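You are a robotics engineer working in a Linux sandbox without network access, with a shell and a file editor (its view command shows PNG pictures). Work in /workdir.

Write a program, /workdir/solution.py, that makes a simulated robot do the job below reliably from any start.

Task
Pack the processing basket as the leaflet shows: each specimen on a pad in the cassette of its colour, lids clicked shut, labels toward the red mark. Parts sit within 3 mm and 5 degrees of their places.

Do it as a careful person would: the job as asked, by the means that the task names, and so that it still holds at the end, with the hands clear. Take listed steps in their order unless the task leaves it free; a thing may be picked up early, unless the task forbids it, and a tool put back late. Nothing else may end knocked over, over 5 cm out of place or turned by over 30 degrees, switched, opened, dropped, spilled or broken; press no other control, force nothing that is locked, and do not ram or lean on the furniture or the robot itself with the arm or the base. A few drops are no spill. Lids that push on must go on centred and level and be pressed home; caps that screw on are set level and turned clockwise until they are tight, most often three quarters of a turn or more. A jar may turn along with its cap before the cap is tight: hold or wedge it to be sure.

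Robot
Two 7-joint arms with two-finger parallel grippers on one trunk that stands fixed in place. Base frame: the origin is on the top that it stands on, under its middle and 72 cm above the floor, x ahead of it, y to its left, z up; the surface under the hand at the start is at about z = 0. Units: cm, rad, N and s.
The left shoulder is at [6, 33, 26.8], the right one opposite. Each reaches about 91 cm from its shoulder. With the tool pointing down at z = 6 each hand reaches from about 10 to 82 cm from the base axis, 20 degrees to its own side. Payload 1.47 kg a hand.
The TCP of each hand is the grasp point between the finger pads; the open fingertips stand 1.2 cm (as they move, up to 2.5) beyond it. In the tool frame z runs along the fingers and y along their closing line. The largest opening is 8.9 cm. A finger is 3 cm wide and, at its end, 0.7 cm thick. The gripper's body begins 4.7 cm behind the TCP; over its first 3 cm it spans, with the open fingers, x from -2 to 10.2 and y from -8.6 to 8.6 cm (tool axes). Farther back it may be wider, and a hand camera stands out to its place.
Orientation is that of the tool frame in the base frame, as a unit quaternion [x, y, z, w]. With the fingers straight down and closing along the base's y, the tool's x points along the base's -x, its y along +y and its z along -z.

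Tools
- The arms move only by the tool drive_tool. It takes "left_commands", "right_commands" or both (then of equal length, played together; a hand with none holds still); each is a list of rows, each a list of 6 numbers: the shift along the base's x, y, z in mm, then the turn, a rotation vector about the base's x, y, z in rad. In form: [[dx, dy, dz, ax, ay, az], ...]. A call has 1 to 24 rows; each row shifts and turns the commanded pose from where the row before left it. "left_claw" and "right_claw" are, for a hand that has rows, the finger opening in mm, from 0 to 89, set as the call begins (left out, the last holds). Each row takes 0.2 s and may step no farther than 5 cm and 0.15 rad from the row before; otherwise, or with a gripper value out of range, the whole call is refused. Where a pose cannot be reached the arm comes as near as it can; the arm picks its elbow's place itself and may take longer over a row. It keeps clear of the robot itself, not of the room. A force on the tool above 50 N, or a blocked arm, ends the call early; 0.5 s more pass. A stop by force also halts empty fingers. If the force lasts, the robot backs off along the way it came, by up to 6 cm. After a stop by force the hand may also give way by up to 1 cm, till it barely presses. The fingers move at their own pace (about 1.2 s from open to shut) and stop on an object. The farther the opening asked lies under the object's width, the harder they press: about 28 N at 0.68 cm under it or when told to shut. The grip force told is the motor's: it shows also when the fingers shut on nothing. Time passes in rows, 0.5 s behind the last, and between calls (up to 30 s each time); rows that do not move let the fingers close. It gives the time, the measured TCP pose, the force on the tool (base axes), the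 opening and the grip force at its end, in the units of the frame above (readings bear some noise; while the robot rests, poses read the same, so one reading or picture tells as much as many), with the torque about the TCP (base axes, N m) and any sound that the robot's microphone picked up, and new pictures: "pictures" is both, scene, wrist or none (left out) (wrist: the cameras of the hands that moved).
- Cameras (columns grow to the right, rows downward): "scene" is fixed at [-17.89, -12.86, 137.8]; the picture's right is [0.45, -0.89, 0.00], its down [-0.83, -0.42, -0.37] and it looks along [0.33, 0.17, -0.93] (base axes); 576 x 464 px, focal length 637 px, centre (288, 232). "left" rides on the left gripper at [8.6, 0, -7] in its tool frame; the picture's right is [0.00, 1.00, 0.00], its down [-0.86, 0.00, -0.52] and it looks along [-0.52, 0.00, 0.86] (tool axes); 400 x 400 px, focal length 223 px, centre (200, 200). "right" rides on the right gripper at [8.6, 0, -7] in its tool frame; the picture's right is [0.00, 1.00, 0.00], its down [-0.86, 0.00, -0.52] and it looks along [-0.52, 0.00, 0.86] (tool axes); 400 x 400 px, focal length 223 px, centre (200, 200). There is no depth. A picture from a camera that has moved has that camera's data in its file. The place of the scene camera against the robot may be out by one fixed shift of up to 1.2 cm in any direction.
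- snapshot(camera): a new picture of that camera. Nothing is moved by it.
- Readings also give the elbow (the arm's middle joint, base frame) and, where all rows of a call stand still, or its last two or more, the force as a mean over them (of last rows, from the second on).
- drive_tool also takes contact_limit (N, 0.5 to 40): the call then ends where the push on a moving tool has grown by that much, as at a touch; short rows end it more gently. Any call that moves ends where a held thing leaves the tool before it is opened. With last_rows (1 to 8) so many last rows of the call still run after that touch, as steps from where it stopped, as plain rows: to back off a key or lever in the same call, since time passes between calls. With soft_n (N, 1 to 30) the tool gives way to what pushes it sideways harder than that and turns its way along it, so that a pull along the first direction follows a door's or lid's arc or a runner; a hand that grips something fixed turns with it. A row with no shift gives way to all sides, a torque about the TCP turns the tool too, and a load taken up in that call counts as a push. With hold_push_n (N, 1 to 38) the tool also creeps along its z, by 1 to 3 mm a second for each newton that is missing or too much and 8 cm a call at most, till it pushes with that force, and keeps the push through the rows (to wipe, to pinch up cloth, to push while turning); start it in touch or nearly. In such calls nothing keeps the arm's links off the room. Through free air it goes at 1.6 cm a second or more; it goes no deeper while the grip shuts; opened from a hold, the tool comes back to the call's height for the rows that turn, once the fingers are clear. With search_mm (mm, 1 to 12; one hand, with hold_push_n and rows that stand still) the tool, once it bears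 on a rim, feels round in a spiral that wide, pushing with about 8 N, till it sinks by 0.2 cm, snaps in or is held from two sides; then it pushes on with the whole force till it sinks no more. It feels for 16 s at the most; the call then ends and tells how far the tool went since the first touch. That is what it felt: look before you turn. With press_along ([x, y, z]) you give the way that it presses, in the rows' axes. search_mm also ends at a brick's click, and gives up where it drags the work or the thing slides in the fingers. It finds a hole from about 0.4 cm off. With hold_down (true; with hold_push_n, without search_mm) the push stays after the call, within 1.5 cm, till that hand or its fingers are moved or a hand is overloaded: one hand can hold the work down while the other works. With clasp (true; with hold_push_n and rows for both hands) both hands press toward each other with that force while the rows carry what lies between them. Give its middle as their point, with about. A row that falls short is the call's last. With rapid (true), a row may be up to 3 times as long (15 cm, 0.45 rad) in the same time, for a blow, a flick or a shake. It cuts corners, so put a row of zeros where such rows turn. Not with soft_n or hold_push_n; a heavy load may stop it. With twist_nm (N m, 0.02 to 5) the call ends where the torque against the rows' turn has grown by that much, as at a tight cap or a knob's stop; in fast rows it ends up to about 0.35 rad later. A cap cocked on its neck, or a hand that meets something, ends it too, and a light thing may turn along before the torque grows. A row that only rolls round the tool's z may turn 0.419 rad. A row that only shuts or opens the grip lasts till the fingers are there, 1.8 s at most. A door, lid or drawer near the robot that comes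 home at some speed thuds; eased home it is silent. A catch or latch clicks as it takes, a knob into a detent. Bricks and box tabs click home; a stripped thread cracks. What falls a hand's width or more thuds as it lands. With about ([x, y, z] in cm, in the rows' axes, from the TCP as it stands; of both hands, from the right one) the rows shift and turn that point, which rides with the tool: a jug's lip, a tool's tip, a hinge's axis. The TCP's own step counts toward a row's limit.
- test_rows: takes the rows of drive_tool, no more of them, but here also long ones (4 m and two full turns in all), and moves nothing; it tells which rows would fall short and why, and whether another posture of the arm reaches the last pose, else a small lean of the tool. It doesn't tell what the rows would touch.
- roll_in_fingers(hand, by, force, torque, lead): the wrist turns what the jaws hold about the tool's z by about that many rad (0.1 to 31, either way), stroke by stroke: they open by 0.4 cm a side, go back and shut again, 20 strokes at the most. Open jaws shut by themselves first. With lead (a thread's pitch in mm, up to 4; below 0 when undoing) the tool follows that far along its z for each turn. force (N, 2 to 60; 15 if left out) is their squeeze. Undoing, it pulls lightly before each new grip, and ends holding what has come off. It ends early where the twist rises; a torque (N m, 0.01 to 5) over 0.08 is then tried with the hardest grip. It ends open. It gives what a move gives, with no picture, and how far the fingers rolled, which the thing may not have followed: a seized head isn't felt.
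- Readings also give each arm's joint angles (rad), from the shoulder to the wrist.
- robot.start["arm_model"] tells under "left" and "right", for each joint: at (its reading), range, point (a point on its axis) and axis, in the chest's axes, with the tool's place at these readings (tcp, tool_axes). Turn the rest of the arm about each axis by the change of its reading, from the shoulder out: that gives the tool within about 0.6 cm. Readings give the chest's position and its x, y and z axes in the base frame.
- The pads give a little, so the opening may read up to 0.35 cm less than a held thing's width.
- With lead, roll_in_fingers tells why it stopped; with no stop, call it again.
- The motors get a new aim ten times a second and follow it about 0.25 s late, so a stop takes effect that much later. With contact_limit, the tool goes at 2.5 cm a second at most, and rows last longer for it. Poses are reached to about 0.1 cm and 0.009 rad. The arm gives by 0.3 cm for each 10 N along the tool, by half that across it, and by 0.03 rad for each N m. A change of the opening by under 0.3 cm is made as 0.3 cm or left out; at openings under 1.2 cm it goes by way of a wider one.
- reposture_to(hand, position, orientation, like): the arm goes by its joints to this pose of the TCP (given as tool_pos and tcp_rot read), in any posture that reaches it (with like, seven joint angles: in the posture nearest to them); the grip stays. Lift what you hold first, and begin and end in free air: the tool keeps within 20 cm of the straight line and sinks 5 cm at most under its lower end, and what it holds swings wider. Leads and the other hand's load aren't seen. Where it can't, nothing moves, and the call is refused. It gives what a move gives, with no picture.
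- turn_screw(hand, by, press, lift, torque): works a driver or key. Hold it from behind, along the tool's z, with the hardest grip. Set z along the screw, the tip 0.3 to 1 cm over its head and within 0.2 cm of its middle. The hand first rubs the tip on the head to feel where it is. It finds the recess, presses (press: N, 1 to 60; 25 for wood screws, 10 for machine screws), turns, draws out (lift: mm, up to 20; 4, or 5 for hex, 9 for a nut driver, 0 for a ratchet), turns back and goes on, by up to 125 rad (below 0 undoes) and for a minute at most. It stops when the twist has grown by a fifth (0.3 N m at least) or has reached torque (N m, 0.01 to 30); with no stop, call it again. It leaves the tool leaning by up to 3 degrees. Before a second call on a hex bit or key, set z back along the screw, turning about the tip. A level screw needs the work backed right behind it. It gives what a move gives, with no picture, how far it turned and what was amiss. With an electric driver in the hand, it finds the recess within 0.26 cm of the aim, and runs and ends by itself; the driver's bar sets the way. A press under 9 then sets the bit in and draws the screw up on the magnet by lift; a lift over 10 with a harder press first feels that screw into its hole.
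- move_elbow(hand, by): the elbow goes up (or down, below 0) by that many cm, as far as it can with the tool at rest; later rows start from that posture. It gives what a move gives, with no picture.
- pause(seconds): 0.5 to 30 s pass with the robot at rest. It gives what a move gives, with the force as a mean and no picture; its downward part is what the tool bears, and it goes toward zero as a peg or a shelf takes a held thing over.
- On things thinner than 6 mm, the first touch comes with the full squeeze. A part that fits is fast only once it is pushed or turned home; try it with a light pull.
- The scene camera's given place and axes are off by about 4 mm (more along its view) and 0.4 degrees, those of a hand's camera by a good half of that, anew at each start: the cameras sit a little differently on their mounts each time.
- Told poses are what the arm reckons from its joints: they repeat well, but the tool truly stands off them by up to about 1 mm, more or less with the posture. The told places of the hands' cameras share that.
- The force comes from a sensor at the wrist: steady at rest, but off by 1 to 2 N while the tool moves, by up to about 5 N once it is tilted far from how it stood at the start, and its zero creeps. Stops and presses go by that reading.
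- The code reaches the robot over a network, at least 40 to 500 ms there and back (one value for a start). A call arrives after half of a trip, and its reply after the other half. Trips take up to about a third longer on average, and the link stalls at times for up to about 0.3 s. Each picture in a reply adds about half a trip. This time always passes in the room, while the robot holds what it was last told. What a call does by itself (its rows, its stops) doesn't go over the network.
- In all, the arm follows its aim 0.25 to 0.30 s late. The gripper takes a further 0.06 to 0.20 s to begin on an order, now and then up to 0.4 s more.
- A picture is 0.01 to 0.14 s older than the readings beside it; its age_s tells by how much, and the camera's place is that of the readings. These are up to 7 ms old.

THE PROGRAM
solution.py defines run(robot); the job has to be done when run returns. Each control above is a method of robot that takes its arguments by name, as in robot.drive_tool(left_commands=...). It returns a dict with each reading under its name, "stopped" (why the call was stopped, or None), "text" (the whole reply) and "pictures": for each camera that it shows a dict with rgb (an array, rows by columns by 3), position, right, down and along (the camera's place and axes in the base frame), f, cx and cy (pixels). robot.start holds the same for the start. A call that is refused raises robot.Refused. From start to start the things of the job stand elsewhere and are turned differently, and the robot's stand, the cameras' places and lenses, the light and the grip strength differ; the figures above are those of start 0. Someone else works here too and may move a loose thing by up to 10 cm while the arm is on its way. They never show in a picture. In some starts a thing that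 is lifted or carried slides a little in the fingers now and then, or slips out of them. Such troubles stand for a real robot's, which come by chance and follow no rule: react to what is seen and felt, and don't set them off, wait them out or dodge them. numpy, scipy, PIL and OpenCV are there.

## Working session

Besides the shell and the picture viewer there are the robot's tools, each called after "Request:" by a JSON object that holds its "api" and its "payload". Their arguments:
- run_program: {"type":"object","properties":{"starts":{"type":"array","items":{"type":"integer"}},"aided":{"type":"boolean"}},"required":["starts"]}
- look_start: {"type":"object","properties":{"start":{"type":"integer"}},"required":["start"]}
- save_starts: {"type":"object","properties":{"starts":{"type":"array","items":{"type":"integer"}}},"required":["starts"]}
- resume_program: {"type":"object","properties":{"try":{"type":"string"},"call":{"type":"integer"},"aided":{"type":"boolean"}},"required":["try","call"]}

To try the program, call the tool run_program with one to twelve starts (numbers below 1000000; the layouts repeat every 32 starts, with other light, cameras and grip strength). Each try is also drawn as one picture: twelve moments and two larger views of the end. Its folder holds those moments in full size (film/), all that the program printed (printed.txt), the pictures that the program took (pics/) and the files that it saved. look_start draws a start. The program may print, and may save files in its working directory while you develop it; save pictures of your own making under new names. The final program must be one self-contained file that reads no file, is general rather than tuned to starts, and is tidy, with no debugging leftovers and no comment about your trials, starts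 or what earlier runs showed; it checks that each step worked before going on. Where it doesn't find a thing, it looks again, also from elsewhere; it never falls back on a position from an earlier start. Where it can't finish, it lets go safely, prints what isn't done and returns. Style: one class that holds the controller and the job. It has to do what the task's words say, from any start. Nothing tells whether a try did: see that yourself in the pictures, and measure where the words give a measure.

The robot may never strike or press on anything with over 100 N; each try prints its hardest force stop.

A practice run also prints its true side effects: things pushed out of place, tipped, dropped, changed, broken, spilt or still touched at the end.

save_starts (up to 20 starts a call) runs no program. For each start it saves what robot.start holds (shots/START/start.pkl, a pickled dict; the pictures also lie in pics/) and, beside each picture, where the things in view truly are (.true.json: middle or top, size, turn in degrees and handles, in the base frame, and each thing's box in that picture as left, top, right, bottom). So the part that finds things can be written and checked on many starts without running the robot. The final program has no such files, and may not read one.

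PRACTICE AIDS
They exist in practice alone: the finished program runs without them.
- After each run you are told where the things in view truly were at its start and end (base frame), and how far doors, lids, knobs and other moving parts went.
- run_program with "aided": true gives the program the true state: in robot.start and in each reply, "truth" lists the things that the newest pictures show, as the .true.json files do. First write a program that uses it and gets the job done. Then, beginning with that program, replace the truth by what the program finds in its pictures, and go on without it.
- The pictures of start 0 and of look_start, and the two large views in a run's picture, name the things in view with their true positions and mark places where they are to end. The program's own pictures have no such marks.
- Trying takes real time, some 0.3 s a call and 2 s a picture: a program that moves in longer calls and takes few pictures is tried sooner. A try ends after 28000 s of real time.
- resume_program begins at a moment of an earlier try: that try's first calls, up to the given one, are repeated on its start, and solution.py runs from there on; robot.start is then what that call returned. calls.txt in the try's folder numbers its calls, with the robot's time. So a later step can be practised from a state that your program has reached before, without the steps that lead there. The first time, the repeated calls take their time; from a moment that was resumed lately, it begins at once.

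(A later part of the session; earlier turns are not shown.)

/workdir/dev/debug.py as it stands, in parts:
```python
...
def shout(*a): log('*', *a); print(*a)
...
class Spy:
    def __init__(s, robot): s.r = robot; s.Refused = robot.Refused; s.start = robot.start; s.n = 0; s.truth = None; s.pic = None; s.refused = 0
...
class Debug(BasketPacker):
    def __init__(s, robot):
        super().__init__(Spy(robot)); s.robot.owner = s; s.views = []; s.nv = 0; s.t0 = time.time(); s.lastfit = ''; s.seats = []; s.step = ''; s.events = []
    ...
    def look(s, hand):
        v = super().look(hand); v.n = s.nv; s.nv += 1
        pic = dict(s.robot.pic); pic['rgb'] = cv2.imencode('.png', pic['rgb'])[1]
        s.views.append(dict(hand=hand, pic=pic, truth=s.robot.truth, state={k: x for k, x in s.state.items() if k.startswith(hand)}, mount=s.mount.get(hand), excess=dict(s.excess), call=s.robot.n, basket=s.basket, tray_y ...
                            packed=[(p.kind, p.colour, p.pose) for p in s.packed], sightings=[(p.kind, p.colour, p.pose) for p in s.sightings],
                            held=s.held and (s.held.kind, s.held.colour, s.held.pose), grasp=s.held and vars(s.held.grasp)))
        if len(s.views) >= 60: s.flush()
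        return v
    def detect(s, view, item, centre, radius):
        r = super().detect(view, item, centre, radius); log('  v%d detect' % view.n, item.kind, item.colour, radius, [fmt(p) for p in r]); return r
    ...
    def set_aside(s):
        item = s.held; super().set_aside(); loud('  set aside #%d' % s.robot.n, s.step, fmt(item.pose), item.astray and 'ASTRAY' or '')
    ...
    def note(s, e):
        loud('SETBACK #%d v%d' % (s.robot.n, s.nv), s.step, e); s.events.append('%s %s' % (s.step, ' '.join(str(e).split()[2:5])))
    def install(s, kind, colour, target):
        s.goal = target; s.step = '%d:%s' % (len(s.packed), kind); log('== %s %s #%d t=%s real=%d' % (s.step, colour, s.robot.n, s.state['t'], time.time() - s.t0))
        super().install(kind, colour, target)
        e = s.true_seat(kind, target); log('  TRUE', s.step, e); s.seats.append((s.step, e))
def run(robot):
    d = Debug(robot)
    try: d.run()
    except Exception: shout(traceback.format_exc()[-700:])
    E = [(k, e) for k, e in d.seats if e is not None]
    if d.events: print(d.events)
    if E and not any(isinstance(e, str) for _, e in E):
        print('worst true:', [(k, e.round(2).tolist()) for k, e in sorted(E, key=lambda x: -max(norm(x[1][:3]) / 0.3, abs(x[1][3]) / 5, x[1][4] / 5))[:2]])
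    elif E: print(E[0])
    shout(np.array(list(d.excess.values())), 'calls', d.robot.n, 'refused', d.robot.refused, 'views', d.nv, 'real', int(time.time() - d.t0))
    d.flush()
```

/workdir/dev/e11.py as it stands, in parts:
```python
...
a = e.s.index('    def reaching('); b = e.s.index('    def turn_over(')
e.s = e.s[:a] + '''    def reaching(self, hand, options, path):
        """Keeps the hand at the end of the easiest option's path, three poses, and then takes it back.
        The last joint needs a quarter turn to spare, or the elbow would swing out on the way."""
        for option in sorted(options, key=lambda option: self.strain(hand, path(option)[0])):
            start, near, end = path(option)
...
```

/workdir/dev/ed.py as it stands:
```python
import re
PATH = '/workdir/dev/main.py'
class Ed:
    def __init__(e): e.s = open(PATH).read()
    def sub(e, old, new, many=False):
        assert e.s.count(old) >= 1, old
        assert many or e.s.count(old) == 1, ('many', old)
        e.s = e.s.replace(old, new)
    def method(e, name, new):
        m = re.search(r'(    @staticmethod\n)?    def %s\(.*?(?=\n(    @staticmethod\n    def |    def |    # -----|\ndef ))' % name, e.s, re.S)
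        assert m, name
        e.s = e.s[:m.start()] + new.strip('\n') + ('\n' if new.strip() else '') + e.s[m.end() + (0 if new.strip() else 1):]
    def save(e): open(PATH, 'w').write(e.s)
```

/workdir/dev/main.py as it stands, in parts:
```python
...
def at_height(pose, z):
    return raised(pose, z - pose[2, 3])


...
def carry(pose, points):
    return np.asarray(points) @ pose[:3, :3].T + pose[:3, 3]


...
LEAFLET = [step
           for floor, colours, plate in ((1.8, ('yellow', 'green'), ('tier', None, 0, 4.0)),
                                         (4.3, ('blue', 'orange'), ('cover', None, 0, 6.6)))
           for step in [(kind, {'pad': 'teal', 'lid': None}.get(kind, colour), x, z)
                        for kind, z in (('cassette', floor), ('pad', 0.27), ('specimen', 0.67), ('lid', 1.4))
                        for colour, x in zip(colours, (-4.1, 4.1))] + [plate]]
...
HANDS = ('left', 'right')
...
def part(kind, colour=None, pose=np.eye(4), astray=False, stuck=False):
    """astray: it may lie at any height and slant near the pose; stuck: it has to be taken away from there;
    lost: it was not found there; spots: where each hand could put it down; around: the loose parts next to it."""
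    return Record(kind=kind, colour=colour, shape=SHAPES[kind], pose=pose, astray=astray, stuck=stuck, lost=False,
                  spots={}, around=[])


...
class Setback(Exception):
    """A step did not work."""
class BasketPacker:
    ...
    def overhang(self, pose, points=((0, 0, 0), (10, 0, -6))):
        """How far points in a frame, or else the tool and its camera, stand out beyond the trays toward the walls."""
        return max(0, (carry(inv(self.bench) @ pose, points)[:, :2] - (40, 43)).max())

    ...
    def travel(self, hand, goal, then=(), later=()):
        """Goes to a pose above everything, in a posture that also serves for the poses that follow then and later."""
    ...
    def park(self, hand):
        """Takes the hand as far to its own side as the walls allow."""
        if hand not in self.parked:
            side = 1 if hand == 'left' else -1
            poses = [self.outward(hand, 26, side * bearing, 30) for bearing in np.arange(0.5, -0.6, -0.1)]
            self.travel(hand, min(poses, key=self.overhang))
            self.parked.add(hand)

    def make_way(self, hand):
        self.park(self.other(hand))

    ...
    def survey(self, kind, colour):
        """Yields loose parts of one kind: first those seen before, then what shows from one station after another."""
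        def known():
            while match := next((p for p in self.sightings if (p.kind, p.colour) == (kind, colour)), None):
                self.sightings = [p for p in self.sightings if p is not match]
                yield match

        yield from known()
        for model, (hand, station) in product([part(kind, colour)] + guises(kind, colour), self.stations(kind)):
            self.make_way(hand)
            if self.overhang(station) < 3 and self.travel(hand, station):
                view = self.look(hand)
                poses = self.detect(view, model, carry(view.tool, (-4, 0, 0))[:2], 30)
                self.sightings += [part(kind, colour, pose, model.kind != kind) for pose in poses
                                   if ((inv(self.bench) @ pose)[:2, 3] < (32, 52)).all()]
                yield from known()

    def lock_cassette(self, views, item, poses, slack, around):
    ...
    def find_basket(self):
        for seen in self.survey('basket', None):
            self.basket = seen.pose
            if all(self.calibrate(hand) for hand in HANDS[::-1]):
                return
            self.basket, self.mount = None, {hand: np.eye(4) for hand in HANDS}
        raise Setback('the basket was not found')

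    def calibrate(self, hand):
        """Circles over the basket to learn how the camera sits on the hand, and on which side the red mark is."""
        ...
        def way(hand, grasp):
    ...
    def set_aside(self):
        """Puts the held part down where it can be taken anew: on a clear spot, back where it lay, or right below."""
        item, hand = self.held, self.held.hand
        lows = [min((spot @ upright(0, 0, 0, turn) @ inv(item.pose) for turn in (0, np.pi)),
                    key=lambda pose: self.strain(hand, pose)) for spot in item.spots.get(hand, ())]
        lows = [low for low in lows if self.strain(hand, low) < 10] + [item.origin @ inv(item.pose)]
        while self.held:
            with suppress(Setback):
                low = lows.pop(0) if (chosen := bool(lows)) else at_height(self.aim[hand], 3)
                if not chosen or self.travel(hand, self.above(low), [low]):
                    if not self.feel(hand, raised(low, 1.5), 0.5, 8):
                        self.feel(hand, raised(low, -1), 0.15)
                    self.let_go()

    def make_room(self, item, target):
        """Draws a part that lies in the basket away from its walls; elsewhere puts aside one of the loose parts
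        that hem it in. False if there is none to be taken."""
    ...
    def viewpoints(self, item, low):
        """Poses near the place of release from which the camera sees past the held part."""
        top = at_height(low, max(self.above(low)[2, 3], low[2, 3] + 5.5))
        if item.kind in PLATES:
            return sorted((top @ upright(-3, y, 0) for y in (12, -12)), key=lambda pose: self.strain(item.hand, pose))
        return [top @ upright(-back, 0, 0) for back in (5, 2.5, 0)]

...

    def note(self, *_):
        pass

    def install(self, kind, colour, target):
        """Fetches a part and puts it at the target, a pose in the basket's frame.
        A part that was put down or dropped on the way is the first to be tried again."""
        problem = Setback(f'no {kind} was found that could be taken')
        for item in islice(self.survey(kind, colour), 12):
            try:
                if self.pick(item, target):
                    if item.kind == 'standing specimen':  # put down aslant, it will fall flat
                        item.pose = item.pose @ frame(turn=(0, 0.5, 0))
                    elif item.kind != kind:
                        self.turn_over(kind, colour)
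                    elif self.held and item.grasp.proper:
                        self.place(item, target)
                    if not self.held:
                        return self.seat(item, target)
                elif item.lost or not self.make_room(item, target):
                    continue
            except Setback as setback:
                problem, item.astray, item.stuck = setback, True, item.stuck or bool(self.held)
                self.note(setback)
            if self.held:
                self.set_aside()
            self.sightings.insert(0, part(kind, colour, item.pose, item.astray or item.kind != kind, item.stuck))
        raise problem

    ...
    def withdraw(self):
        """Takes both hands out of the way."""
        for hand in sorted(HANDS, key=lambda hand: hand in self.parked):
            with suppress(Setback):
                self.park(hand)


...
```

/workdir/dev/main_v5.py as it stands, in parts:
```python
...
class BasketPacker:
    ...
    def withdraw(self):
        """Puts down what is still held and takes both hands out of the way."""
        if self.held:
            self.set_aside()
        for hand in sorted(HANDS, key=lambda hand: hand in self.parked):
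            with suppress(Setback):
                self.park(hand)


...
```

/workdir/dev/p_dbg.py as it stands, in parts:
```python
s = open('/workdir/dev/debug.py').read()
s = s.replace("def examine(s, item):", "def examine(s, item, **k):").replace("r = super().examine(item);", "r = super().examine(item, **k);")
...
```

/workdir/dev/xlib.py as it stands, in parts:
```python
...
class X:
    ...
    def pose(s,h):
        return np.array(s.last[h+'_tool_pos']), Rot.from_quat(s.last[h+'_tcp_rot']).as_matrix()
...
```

```bash
cd /workdir && cat > dev/e_fin.py <<'EOF'
from ed import Ed
e = Ed()
e.sub('''    def note(self, *_):
        pass

''', '')
e.sub('''                self.note(setback)
''', '')
e.sub('''            self.make_way(hand)
            if self.overhang(station) < 3 and self.travel(hand, station):
                view = self.look(hand)
                poses = self.detect(view, model, carry(view.tool, (-4, 0, 0))[:2], 30)
                self.sightings += [part(kind, colour, pose, model.kind != kind) for pose in poses
                                   if ((inv(self.bench) @ pose)[:2, 3] < (32, 52)).all()]
                yield from known()
''', '''            with suppress(Setback):
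                self.make_way(hand)
                if self.overhang(station) < 3 and self.travel(hand, station):
                    view = self.look(hand)
                    poses = self.detect(view, model, carry(view.tool, (-4, 0, 0))[:2], 30)
                    self.sightings += [part(kind, colour, pose, model.kind != kind) for pose in poses
                                       if ((inv(self.bench) @ pose)[:2, 3] < (32, 52)).all()]
            yield from known()
''')
e.sub('''            if all(self.calibrate(hand) for hand in HANDS[::-1]):
                return
''', '''            with suppress(Setback):
                if all(self.calibrate(hand) for hand in HANDS[::-1]):
                    return
''')
e.sub('''        except Setback as setback:
            left = [f'{colour} {kind}' if colour else kind for kind, colour, *_ in LEAFLET[len(self.packed) - 1:]]
            print(f'Stopped, as {setback}. Not packed:', ', '.join(left))
''', '''        except Exception as problem:  # whatever ends the job, the hands must still let go and withdraw
            left = [f'{colour} {kind}' if colour else kind for kind, colour, *_ in LEAFLET[len(self.packed) - 1:]]
            print(f'Stopped: {problem}. Not packed:', ', '.join(left))
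''')
e.sub('''        """Takes both hands out of the way."""
        for hand in sorted(HANDS, key=lambda hand: hand in self.parked):
            with suppress(Setback):
                self.park(hand)
''', '''        """Puts down what is still held and takes both hands out of the way."""
        for hand in sorted(HANDS, key=lambda hand: hand in self.parked):
            with suppress(Setback, self.robot.Refused):
                if self.held:
                    self.set_aside()
                self.park(hand)
''')
e.save()
s = open('/workdir/dev/debug.py').read()
s = s.replace('''def run(robot):
    d = Debug(robot)
''', '''def run(robot):
    d = Debug(robot)
    def init(self, *a):
        Exception.__init__(self, *a)
        if 'was found that' not in a[0]: d.note(self)
    Setback.__init__ = init
''')
s = s.replace('''        super().install(kind, colour, target)
''', '''        try: super().install(kind, colour, target)
        except Setback: raise
        except Exception: shout(traceback.format_exc()[-700:]); raise
''')
open('/workdir/dev/debug.py', 'w').write(s)
EOF
python3 dev/e_fin.py && python3 dev/lint.py && awk 'length > 120 {print FILENAME": "FNR" "length}' dev/main.py; cp dev/main.py dev/main_v17.py; cp dev/main.py solution.py; python3 -c "import solution"
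```

```text
never called __init__
unknown attrs set()
unused top []
long lines [] lines 1559
dev/main.py: 1345 122
```

```bash
cd /workdir && cat > dev/e_fin2.py <<'EOF'
from ed import Ed
e = Ed()
e.sub('''                if any(self.travel(hand, pose, [at_height(low, pose[2, 3]), low]) for pose in self.viewpoints(item, low)):
''', '''                if any(self.travel(hand, top, [at_height(low, top[2, 3]), low]) for top in self.viewpoints(item, low)):
''')
e.save()
EOF
python3 dev/e_fin2.py; awk 'length > 120 {print FILENAME": "FNR" "length}' dev/main.py; cp dev/main.py dev/main_v17.py; cat dev/main.py dev/debug.py > solution.py; python3 -c "import solution"
```

```text
(no output)
```

Request:
{"api": "run_program", "payload": {"starts": [209,210,211,212,213,214,215,216,217,218,219,220], "aided": true}}

```text
start 209: the program ran to its end; ended at 1169 s after 716 calls; force stops 0; side effects: none; picture: runs/047_start209/film.png
truly, at the start (base frame, cm): processing basket middle [24.7, 3.5, 3.9], turned -171.0 degrees; upper tier middle [41.6, 27.0, 1.7], turned -91.0 degrees; large cassette middle [36.5, 41.9, 1.3], turned 92.0 degrees; biopsy pad middle [19.4, -14.7, 1.3], turned -91.0 degrees; inked specimen middle [27.0, -30.8, 1.3], turned -91.0 degrees; large cassette middle [20.9, 22.3, 1.3], turned -91.0 degrees; biopsy pad middle [19.3, -22.7, 1.3], turned -91.0 degrees; inked specimen middle [27.2, -14.8, 1.3], turned -91.0 degrees; large cassette middle [21.1, 41.3, 1.3], turned -91.0 degrees; biopsy pad middle [19.2, -30.7, 1.3], turned -91.0 degrees; large cassette middle [21.0, 31.8, 1.3], turned -91.0 degrees; inked specimen middle [27.1, -22.8, 1.3], turned -91.0 degrees; basket cover middle [31.3, 27.2, 1.8], turned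 -91.0 degrees; cassette lid middle [35.5, -14.9, 1.4], turned -91.0 degrees; cassette lid middle [35.4, -22.9, 1.4], turned -91.0 degrees; cassette lid middle [35.3, -30.9, 1.4], turned -91.0 degrees
truly, at the end (base frame, cm): processing basket middle [24.7, 3.5, 3.9], turned -171.0 degrees; upper tier middle [24.7, 3.5, 5.2], turned 9.0 degrees; basket cover middle [24.7, 3.5, 7.9], turned 9.0 degrees; cassette tray middle [31.3, 31.7, 0.5], turned -91.0 degrees; specimen tray middle [27.6, -26.8, 0.6], turned -91.0 degrees; towel middle [13.1, -70.1, 0.1], its own corners [[-7.2, -54.0, 0.1], [-7.8, -84.2, 0.2], [32.5, -85.5, 0.1], [33.1, -55.4, 0.1]], 100% lying open
The basket is packed.
worst true: [('16:lid', [-0.05, 0.01, 0.2, 0.0, 0.0]), ('8:lid', [0.07, 0.11, 0.1, 0.0, 0.0])]
[-0.   -0.03] calls 713 refused 3 views 117 real 2921

start 210: the program ran to its end; ended at 1193 s after 653 calls; force stops 0; side effects: none; picture: runs/047_start210/film.png
truly, at the start (base frame, cm): processing basket middle [22.1, 1.2, 3.9], turned 171.0 degrees; upper tier middle [41.8, 29.8, 1.7], turned -87.0 degrees; large cassette middle [30.6, 43.7, 1.3], turned -87.0 degrees; biopsy pad middle [22.7, -14.9, 1.3], turned -87.0 degrees; inked specimen middle [31.2, -30.5, 1.3], turned -87.0 degrees; large cassette middle [21.4, 23.6, 1.3], turned -87.0 degrees; biopsy pad middle [23.0, -22.9, 1.3], turned -87.0 degrees; inked specimen middle [30.5, -14.5, 1.3], turned -87.0 degrees; large cassette middle [20.3, 42.6, 1.3], turned -87.0 degrees; biopsy pad middle [23.4, -30.8, 1.3], turned -87.0 degrees; inked specimen middle [31.6, -38.5, 1.3], turned -87.0 degrees; large cassette middle [20.9, 33.1, 1.3], turned -87.0 degrees; biopsy pad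 middle [23.8, -38.8, 1.3], turned -87.0 degrees; inked specimen middle [30.8, -22.5, 1.3], turned -87.0 degrees; basket cover middle [31.5, 29.2, 1.8], turned -87.0 degrees; cassette lid middle [38.8, -14.1, 1.4], turned -87.0 degrees
truly, at the end (base frame, cm): processing basket middle [22.1, 1.2, 3.9], turned 171.0 degrees; upper tier middle [22.1, 1.3, 5.2], turned -9.0 degrees; basket cover middle [22.1, 1.2, 7.9], turned -9.0 degrees; cassette tray middle [31.1, 33.7, 0.5], turned -87.0 degrees; specimen tray middle [31.5, -26.5, 0.6], turned -87.0 degrees; towel middle [19.6, -70.6, 0.1], its own corners [[-1.6, -55.7, 0.1], [-0.5, -85.8, 0.2], [39.8, -84.8, 0.1], [38.7, -54.7, 0.1]], 100% lying open
The basket is packed.
worst true: [('8:lid', [-0.15, -0.02, 0.1, 0.0, 0.0]), ('9:tier', [0.02, -0.1, -0.1, 0.0, 0.0])]
[0.02 0.02] calls 653 refused 0 views 112 real 2946

start 211: the program ran to its end; ended at 1019 s after 676 calls; force stops 0; side effects: none; picture: runs/047_start211/film.png
truly, at the start (base frame, cm): processing basket middle [28.9, -5.7, 3.9], turned 20.0 degrees; upper tier middle [46.1, 19.1, 1.7], turned -92.0 degrees; large cassette middle [36.4, 34.1, 1.3], turned -92.0 degrees; biopsy pad middle [22.6, -21.6, 1.3], turned -91.0 degrees; inked specimen middle [30.2, -37.7, 1.3], turned -91.0 degrees; large cassette middle [25.2, 15.0, 1.3], turned -92.0 degrees; biopsy pad middle [22.5, -29.6, 1.3], turned -91.0 degrees; inked specimen middle [30.4, -21.7, 1.3], turned -91.0 degrees; large cassette middle [26.0, 34.0, 1.3], turned -92.0 degrees; biopsy pad middle [22.4, -37.6, 1.3], turned -91.0 degrees; inked specimen middle [30.1, -45.7, 1.3], turned -91.0 degrees; large cassette middle [25.6, 24.5, 1.3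], turned -92.0 degrees; inked specimen middle [30.3, -29.7, 1.3], turned -91.0 degrees; basket cover middle [35.8, 19.6, 1.8], turned -92.0 degrees; cassette lid middle [38.7, -21.8, 1.4], turned -91.0 degrees; cassette lid middle [38.6, -29.8, 1.4], turned -91.0 degrees
truly, at the end (base frame, cm): processing basket middle [28.9, -5.7, 3.9], turned 20.0 degrees; upper tier middle [29.0, -5.7, 5.2], turned -160.0 degrees; basket cover middle [28.9, -5.7, 7.9], turned -160.0 degrees; specimen tray middle [30.7, -33.7, 0.6], turned -91.0 degrees; cassette tray middle [35.9, 24.1, 0.5], turned -92.0 degrees
The basket is packed.
worst true: [('16:lid', [0.16, -0.07, 0.2, 0.0, 0.0]), ('13:pad', [0.12, -0.16, 0.03, -1.0, 0.0])]
[-0.02 -0.05] calls 674 refused 2 views 117 real 2613

start 212: the program ran to its end; ended at 1200 s after 648 calls; force stops 0; side effects: none; picture: runs/047_start212/film.png
truly, at the start (base frame, cm): processing basket middle [31.5, 5.2, 3.9], turned -143.0 degrees; upper tier middle [46.0, 30.2, 1.7], turned -90.0 degrees; large cassette middle [35.7, 44.7, 1.3], turned -90.0 degrees; biopsy pad middle [24.4, -15.8, 1.3], turned -90.0 degrees; inked specimen middle [32.1, -31.8, 1.3], turned -90.0 degrees; large cassette middle [25.3, 25.3, 1.3], turned -90.0 degrees; biopsy pad middle [24.4, -23.8, 1.3], turned -90.0 degrees; inked specimen middle [32.2, -15.8, 1.3], turned -90.0 degrees; large cassette middle [25.4, 44.3, 1.3], turned -90.0 degrees; biopsy pad middle [24.3, -31.8, 1.3], turned -90.0 degrees; inked specimen middle [32.1, -39.8, 1.3], turned -90.0 degrees; large cassette middle [26.3, 33.6, 1.3], turned 1.0 degrees; biopsy pad middle [24.3, -39.8, 1.3], turned -90.0 degrees; inked specimen middle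 [32.2, -23.8, 1.3], turned -90.0 degrees; basket cover middle [35.7, 30.2, 1.8], turned -90.0 degrees; cassette lid middle [40.5, -15.9, 1.4], turned -90.0 degrees
truly, at the end (base frame, cm): processing basket middle [31.5, 5.2, 3.9], turned -143.0 degrees; upper tier middle [31.6, 5.2, 5.2], turned -143.0 degrees; basket cover middle [31.6, 5.2, 7.9], turned -143.0 degrees; cassette tray middle [35.6, 34.7, 0.5], turned -90.0 degrees; specimen tray middle [32.7, -27.8, 0.6], turned -90.0 degrees; towel middle [18.5, -71.2, 0.1], its own corners [[-1.9, -55.3, 0.1], [-2.3, -85.4, 0.2], [37.9, -86.5, 0.1], [38.4, -56.4, 0.1]], 100% lying open
The basket is packed.
worst true: [('4:pad', [0.0, 0.14, 0.03, 0.0, 0.0]), ('18:cover', [-0.08, 0.06, -0.1, 0.0, 0.0])]
[ 0.02 -0.01] calls 648 refused 0 views 113 real 2925

start 213: the program ran to its end; ended at 1166 s after 660 calls; force stops 0; side effects: none; picture: runs/047_start213/film.png
truly, at the start (base frame, cm): processing basket middle [32.1, -8.1, 3.9], turned -23.0 degrees; upper tier middle [48.8, 16.0, 1.7], turned -99.0 degrees; large cassette middle [39.8, 27.7, 1.3], turned -97.0 degrees; biopsy pad middle [21.1, -28.6, 1.3], turned -97.0 degrees; inked specimen middle [26.9, -45.5, 1.3], turned -97.0 degrees; large cassette middle [27.2, 9.6, 1.3], turned -97.0 degrees; biopsy pad middle [20.2, -36.6, 1.3], turned -97.0 degrees; inked specimen middle [28.9, -29.6, 1.3], turned -97.0 degrees; large cassette middle [29.5, 28.5, 1.3], turned -97.0 degrees; biopsy pad middle [19.2, -44.5, 1.3], turned -97.0 degrees; inked specimen middle [26.0, -53.4, 1.3], turned -97.0 degrees; large cassette middle [28.3, 19.0, 1.3], turned -97.0 degrees; biopsy pad middle [18.2, -52.4, 1.3],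 turned -97.0 degrees; inked specimen middle [27.9, -37.5, 1.3], turned -97.0 degrees; basket cover middle [38.1, 13.3, 1.8], turned -97.0 degrees; cassette lid middle [37.1, -30.6, 1.4], turned -97.0 degrees
truly, at the end (base frame, cm): processing basket middle [32.1, -8.1, 3.9], turned -23.0 degrees; upper tier middle [32.2, -8.1, 5.2], turned 157.0 degrees; basket cover middle [32.2, -8.1, 7.9], turned 157.0 degrees; specimen tray middle [27.9, -41.5, 0.6], turned -97.0 degrees; cassette tray middle [38.5, 17.8, 0.5], turned -97.0 degrees
The basket is packed.
worst true: [('17:lid', [0.16, 0.07, 0.2, 0.0, 0.0]), ('15:specimen', [0.2, -0.02, 0.08, 0.0, 0.0])]
[-0.03 -0.  ] calls 660 refused 0 views 112 real 2797

start 214: the program ran to its end; ended at 1171 s after 709 calls; force stops 0; side effects: none; picture: runs/047_start214/film.png
truly, at the start (base frame, cm): processing basket middle [18.9, -8.9, 3.9], turned -129.0 degrees; upper tier middle [46.1, 11.2, 1.7], turned -97.0 degrees; large cassette middle [37.6, 26.9, 1.3], turned -97.0 degrees; biopsy pad middle [19.2, -27.0, 1.3], turned -101.0 degrees; inked specimen middle [23.9, -44.1, 1.3], turned -101.0 degrees; large cassette middle [25.0, 8.8, 1.3], turned -97.0 degrees; biopsy pad middle [17.7, -34.8, 1.3], turned -101.0 degrees; inked specimen middle [26.9, -28.4, 1.3], turned -101.0 degrees; large cassette middle [27.3, 27.6, 1.3], turned -97.0 degrees; biopsy pad middle [16.2, -42.7, 1.3], turned -101.0 degrees; inked specimen middle [22.4, -52.0, 1.3], turned -101.0 degrees; large cassette middle [26.1, 18.2, 1.3], turned -97.0 degrees; biopsy pad middle [14.7, -50.5, 1.3], turned -101.0 degrees; inked specimen middle [25.4, -36.3, 1.3], turned -101.0 degrees; basket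 cover middle [35.9, 12.4, 1.8], turned -97.0 degrees; cassette lid middle [35.0, -30.0, 1.4], turned -101.0 degrees
truly, at the end (base frame, cm): processing basket middle [18.9, -8.9, 3.9], turned -129.0 degrees; upper tier middle [18.9, -8.8, 5.2], turned -129.0 degrees; basket cover middle [18.9, -8.9, 7.9], turned -129.0 degrees; specimen tray middle [25.1, -40.3, 0.6], turned -101.0 degrees; cassette tray middle [36.3, 16.9, 0.5], turned -97.0 degrees
The basket is packed.
worst true: [('17:lid', [0.0, -0.16, 0.2, 0.0, 0.0]), ('15:specimen', [0.03, 0.12, 0.08, 0.0, 0.0])]
[-0.03 -0.02] calls 708 refused 1 views 120 real 2839

start 215: the program ran to its end; ended at 1275 s after 815 calls; force stops 0; side effects: none; picture: runs/047_start215/film.png
truly, at the start (base frame, cm): processing basket middle [31.0, 4.9, 3.9], turned 87.0 degrees; upper tier middle [48.7, 27.7, 1.7], turned -97.0 degrees; large cassette middle [45.8, 43.1, 1.3], turned -4.0 degrees; biopsy pad middle [21.6, -11.6, 1.3], turned -94.0 degrees; inked specimen middle [28.2, -28.2, 1.3], turned -94.0 degrees; large cassette middle [27.5, 25.2, 1.3], turned -97.0 degrees; biopsy pad middle [21.0, -19.6, 1.3], turned -94.0 degrees; inked specimen middle [29.4, -12.2, 1.3], turned -94.0 degrees; large cassette middle [29.8, 44.0, 1.3], turned -97.0 degrees; biopsy pad middle [20.4, -27.6, 1.3], turned -94.0 degrees; inked specimen middle [27.6, -36.1, 1.3], turned -94.0 degrees; large cassette middle [28.7, 34.6, 1.3], turned -97.0 degrees; biopsy pad middle [19.8, -35.5, 1.3], turned -94.0 degrees; inked specimen middle [28.8, -20.2, 1.3], turned -94.0 degrees; basket cover middle [38.5, 28.9, 1.8], turned -97.0 degrees; cassette lid middle [37.6, -12.8, 1.4], turned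 -94.0 degrees
truly, at the end (base frame, cm): processing basket middle [31.0, 5.0, 3.9], turned 87.0 degrees; upper tier middle [31.0, 5.0, 5.2], turned -93.0 degrees; basket cover middle [31.0, 4.9, 7.9], turned -93.0 degrees; cassette tray middle [38.9, 33.4, 0.5], turned -97.0 degrees; specimen tray middle [29.0, -24.2, 0.6], turned -94.0 degrees; towel middle [10.0, -65.9, 0.1], its own corners [[-8.5, -47.8, 0.1], [-12.3, -77.6, 0.2], [27.6, -83.3, 0.1], [31.4, -53.4, 0.1]], 100% lying open
The basket is packed.
['4:pad left the fingers', '12:pad left the fingers', '12:pad left the fingers']
worst true: [('12:pad', [0.06, 0.04, 0.03, 0.0, 180.0]), ('7:lid', [0.16, -0.06, 0.1, -1.0, 0.0])]
[-0.03  0.05] calls 810 refused 5 views 140 real 3102

start 216: the program ran to its end; ended at 1269 s after 692 calls; force stops 0; side effects: none; picture: runs/047_start216/film.png
truly, at the start (base frame, cm): processing basket middle [24.2, -2.7, 3.9], turned 14.0 degrees; upper tier middle [47.8, 20.4, 1.7], turned -96.0 degrees; large cassette middle [45.1, 37.1, 1.3], turned -94.0 degrees; biopsy pad middle [21.2, -18.4, 1.3], turned -97.0 degrees; inked specimen middle [26.9, -35.3, 1.3], turned -97.0 degrees; large cassette middle [26.7, 17.7, 1.3], turned -96.0 degrees; biopsy pad middle [20.2, -26.3, 1.3], turned -97.0 degrees; inked specimen middle [28.9, -19.4, 1.3], turned -97.0 degrees; large cassette middle [28.7, 36.6, 1.3], turned -96.0 degrees; biopsy pad middle [19.1, -34.3, 1.3], turned -97.0 degrees; inked specimen middle [25.8, -43.2, 1.3], turned -97.0 degrees; large cassette middle [27.7, 27.1, 1.3], turned -96.0 degrees; biopsy pad middle [18.1, -42.2, 1.3], turned -97.0 degrees; inked specimen middle [27.9, -27.3, 1.3], turned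 -97.0 degrees; basket cover middle [37.6, 21.5, 1.8], turned -96.0 degrees; cassette lid middle [37.1, -20.5, 1.4], turned -97.0 degrees
truly, at the end (base frame, cm): processing basket middle [24.2, -2.7, 3.9], turned 14.0 degrees; upper tier middle [24.2, -2.6, 5.2], turned 14.0 degrees; basket cover middle [24.2, -2.7, 7.9], turned 14.0 degrees; specimen tray middle [27.9, -31.4, 0.6], turned -97.0 degrees; cassette tray middle [38.0, 26.0, 0.5], turned -96.0 degrees
The basket is packed.
worst true: [('10:cassette', [-0.07, -0.2, 0.05, 1.0, 0.0]), ('16:lid', [0.03, -0.05, 0.2, 1.0, 0.0])]
[-0.02 -0.04] calls 689 refused 3 views 120 real 3101

start 217: the program ran to its end; ended at 1340 s after 697 calls; force stops 0; side effects: none; picture: runs/047_start217/film.png
truly, at the start (base frame, cm): processing basket middle [50.2, 21.3, 3.9], turned -113.0 degrees; upper tier middle [77.4, 3.7, 1.7], turned -167.0 degrees; large cassette middle [89.1, 17.1, 1.3], turned -167.0 degrees; biopsy pad middle [33.3, 14.2, 1.3], turned -169.0 degrees; inked specimen middle [19.0, 3.5, 1.3], turned -169.0 degrees; large cassette middle [67.8, 22.7, 1.3], turned -167.0 degrees; biopsy pad middle [25.4, 12.7, 1.3], turned -169.0 degrees; inked specimen middle [34.7, 6.5, 1.3], turned -169.0 degrees; large cassette middle [86.3, 27.0, 1.3], turned -167.0 degrees; biopsy pad middle [17.5, 11.2, 1.3], turned -169.0 degrees; inked specimen middle [11.1, 2.1, 1.3], turned -169.0 degrees; large cassette middle [77.0, 24.8, 1.3], turned -167.0 degrees; biopsy pad middle [9.7, 9.7, 1.3], turned -169.0 degrees; inked specimen middle [26.8, 5.0, 1.3], turned -169.0 degrees; basket cover middle [75.0, 13.7, 1.8], turned -167.0 degrees; cassette lid middle [36.2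, -1.7, 1.4], turned -169.0 degrees
truly, at the end (base frame, cm): processing basket middle [50.2, 21.3, 3.9], turned -113.0 degrees; upper tier middle [50.3, 21.3, 5.2], turned 67.0 degrees; basket cover middle [50.2, 21.4, 7.9], turned 67.0 degrees; basket leaflet middle [65.9, -18.5, 13.3], turned -170.0 degrees; specimen tray middle [23.0, 3.8, 0.6], turned -169.0 degrees
The basket is packed.
worst true: [('7:lid', [-0.11, 0.06, 0.1, 1.0, 0.0]), ('12:pad', [0.07, 0.14, 0.03, -1.0, 0.0])]
[-0.02 -0.01] calls 697 refused 0 views 124 real 3240

start 218: the program ran to its end; ended at 1093 s after 744 calls; force stops 0; side effects: none; picture: runs/047_start218/film.png
truly, at the start (base frame, cm): processing basket middle [32.3, 5.3, 3.9], turned -175.0 degrees; upper tier middle [43.1, 28.2, 1.7], turned -83.0 degrees; large cassette middle [31.0, 41.3, 1.3], turned -83.0 degrees; biopsy pad middle [26.9, -15.2, 1.3], turned -81.0 degrees; inked specimen middle [37.1, -29.8, 1.3], turned -81.0 degrees; large cassette middle [23.2, 20.7, 1.3], turned -83.0 degrees; biopsy pad middle [28.1, -23.1, 1.3], turned -81.0 degrees; inked specimen middle [34.6, -14.0, 1.3], turned -81.0 degrees; large cassette middle [20.8, 39.6, 1.3], turned -83.0 degrees; biopsy pad middle [29.4, -31.0, 1.3], turned -81.0 degrees; inked specimen middle [38.3, -37.7, 1.3], turned -81.0 degrees; large cassette middle [22.0, 30.1, 1.3], turned -83.0 degrees; biopsy pad middle [30.6, -38.9, 1.3], turned -81.0 degrees; inked specimen middle [35.8, -21.9, 1.3], turned -81.0 degrees; basket cover middle [32.9, 27.0, 1.8], turned -83.0 degrees; cassette lid middle [42.8, -12.7, 1.4], turned -81.0 degrees
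truly, at the end (base frame, cm): processing basket middle [32.3, 5.3, 3.9], turned -175.0 degrees; large cassette middle [36.3, 5.7, 2.7], turned -175.0 degrees; biopsy pad middle [28.3, 4.3, 2.3], turned 5.0 degrees; inked specimen middle [11.2, -6.1, 0.4], turned -124.0 degrees; large cassette middle [28.2, 5.0, 2.7], turned -175.0 degrees; biopsy pad middle [28.1, -23.1, 1.3], turned -81.0 degrees; inked specimen middle [34.5, -14.0, 1.3], turned -81.0 degrees; large cassette middle [20.8, 39.6, 1.3], turned -83.0 degrees; biopsy pad middle [36.4, 5.1, 2.3], turned 5.0 degrees; inked specimen middle [38.3, -37.7, 1.3], turned -81.0 degrees; large cassette middle [22.0, 30.2, 1.3], turned -83.0 degrees; biopsy pad middle [30.4, 24.3, 2.0], turned -78.0 degrees; inked specimen middle [35.8, -21.9, 1.3], turned -81.0 degrees; basket cover middle [32.9, 27.0, 1.8], turned -83.0 degrees; cassette lid middle [42.7, -12.7, 1.4], turned -81.0 degrees; cassette lid middle [44.0, -20.6, 1.4], turned -81.0 degrees
Stopped: the basket was not found standing still. Not packed: yellow specimen, green specimen, lid, lid, tier, blue cassette, orange cassette, teal pad, teal pad, blue specimen, orange specimen, lid, lid, cover
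['4:pad left the fingers', '4:pad left the fingers', '4:pad left the fingers', '4:pad did not go', '5:specimen was not found', '5:specimen was not found', '5:specimen has slid too', '5:specimen was not found', '5:specimen was not found', '5:specimen was not found', '5:specimen left the fingers', '5:specimen left the fingers', '5:specimen left the fingers', '5:specimen was not found', '5:specimen was not found']
worst true: [('3:pad', [0.03, -0.09, 0.03, 0.0, 0.0]), ('2:cassette', [0.01, -0.06, 0.05, 0.0, 0.0])]
[-0.01 -0.01] calls 744 refused 0 views 171 real 2638

start 219: the program ran to its end; ended at 1361 s after 803 calls; force stops 0; side effects: none; picture: runs/047_start219/film.png
truly, at the start (base frame, cm): processing basket middle [31.8, 6.2, 3.9], turned -162.0 degrees; upper tier middle [42.7, 28.4, 1.7], turned -87.0 degrees; large cassette middle [31.5, 42.3, 1.3], turned -87.0 degrees; biopsy pad middle [23.3, -14.3, 1.3], turned -87.0 degrees; inked specimen middle [32.0, -29.8, 1.3], turned -87.0 degrees; large cassette middle [22.4, 22.2, 1.3], turned -87.0 degrees; biopsy pad middle [23.8, -22.2, 1.3], turned -87.0 degrees; inked specimen middle [31.1, -13.8, 1.3], turned -87.0 degrees; large cassette middle [21.3, 41.2, 1.3], turned -87.0 degrees; biopsy pad middle [24.2, -30.2, 1.3], turned -87.0 degrees; inked specimen middle [32.5, -37.8, 1.3], turned -87.0 degrees; large cassette middle [23.0, 33.1, 1.3], turned -164.0 degrees; biopsy pad middle [24.7, -38.2, 1.3], turned -87.0 degrees; inked specimen middle [31.6, -21.8, 1.3], turned -87.0 degrees; basket cover middle [32.5, 27.8, 1.8], turned -87.0 degrees; cassette lid middle [39.4, -13.3, 1.4], turned -87.0 degrees
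truly, at the end (base frame, cm): processing basket middle [31.8, 6.2, 3.9], turned -162.0 degrees; upper tier middle [31.9, 6.1, 5.2], turned -162.0 degrees; basket cover middle [31.8, 6.1, 7.9], turned -162.0 degrees; cassette tray middle [32.1, 32.3, 0.5], turned -87.0 degrees; specimen tray middle [32.3, -25.7, 0.6], turned -87.0 degrees; towel middle [21.1, -70.5, 0.1], its own corners [[-0.2, -55.9, 0.1], [1.2, -86.0, 0.2], [41.5, -84.5, 0.1], [40.0, -54.4, 0.1]], 100% lying open
The basket is packed.
['3:pad left the fingers', '4:pad left the fingers', '4:pad left the fingers', '16:lid left the fingers']
worst true: [('3:pad', [-0.08, 0.08, 0.03, -1.0, 180.0]), ('4:pad', [-0.18, 0.08, 0.03, 0.0, 0.0])]
[ 0.01 -0.08] calls 803 refused 0 views 147 real 3273

start 220: the program ran to its end; ended at 989 s after 659 calls; force stops 0; side effects: none; picture: runs/047_start220/film.png
truly, at the start (base frame, cm): processing basket middle [24.5, -0.8, 3.9], turned -91.0 degrees; upper tier middle [43.8, 26.0, 1.7], turned -90.0 degrees; large cassette middle [33.3, 40.4, 1.3], turned -90.0 degrees; biopsy pad middle [21.7, -16.9, 1.3], turned -91.0 degrees; inked specimen middle [29.2, -33.0, 1.3], turned -91.0 degrees; large cassette middle [23.1, 20.9, 1.3], turned -90.0 degrees; biopsy pad middle [21.6, -24.9, 1.3], turned -91.0 degrees; inked specimen middle [29.5, -17.0, 1.3], turned -91.0 degrees; large cassette middle [23.0, 39.9, 1.3], turned -90.0 degrees; biopsy pad middle [21.4, -32.9, 1.3], turned -91.0 degrees; inked specimen middle [29.1, -41.0, 1.3], turned -91.0 degrees; large cassette middle [23.0, 30.4, 1.3], turned -90.0 degrees; inked specimen middle [29.4, -25.0, 1.3], turned -91.0 degrees; basket cover middle [33.5, 25.9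, 1.8], turned -90.0 degrees; cassette lid middle [37.8, -17.2, 1.4], turned -91.0 degrees; cassette lid middle [37.7, -25.2, 1.4], turned -91.0 degrees
truly, at the end (base frame, cm): processing basket middle [24.5, -0.8, 3.9], turned -91.0 degrees; upper tier middle [24.6, -0.8, 5.2], turned -91.0 degrees; basket cover middle [24.6, -0.9, 7.9], turned 89.0 degrees; cassette tray middle [33.3, 30.4, 0.5], turned -90.0 degrees; specimen tray middle [29.8, -29.0, 0.6], turned -91.0 degrees; towel middle [15.1, -72.3, 0.1], its own corners [[-5.1, -56.1, 0.1], [-5.8, -86.2, 0.2], [34.4, -87.8, 0.1], [35.2, -57.7, 0.1]], 100% lying open
The basket is packed.
worst true: [('16:lid', [-0.01, 0.08, 0.2, 0.0, 0.0]), ('10:cassette', [-0.0, 0.13, 0.15, 0.0, 1.0])]
[-0.01 -0.02] calls 659 refused 0 views 113 real 2546
```

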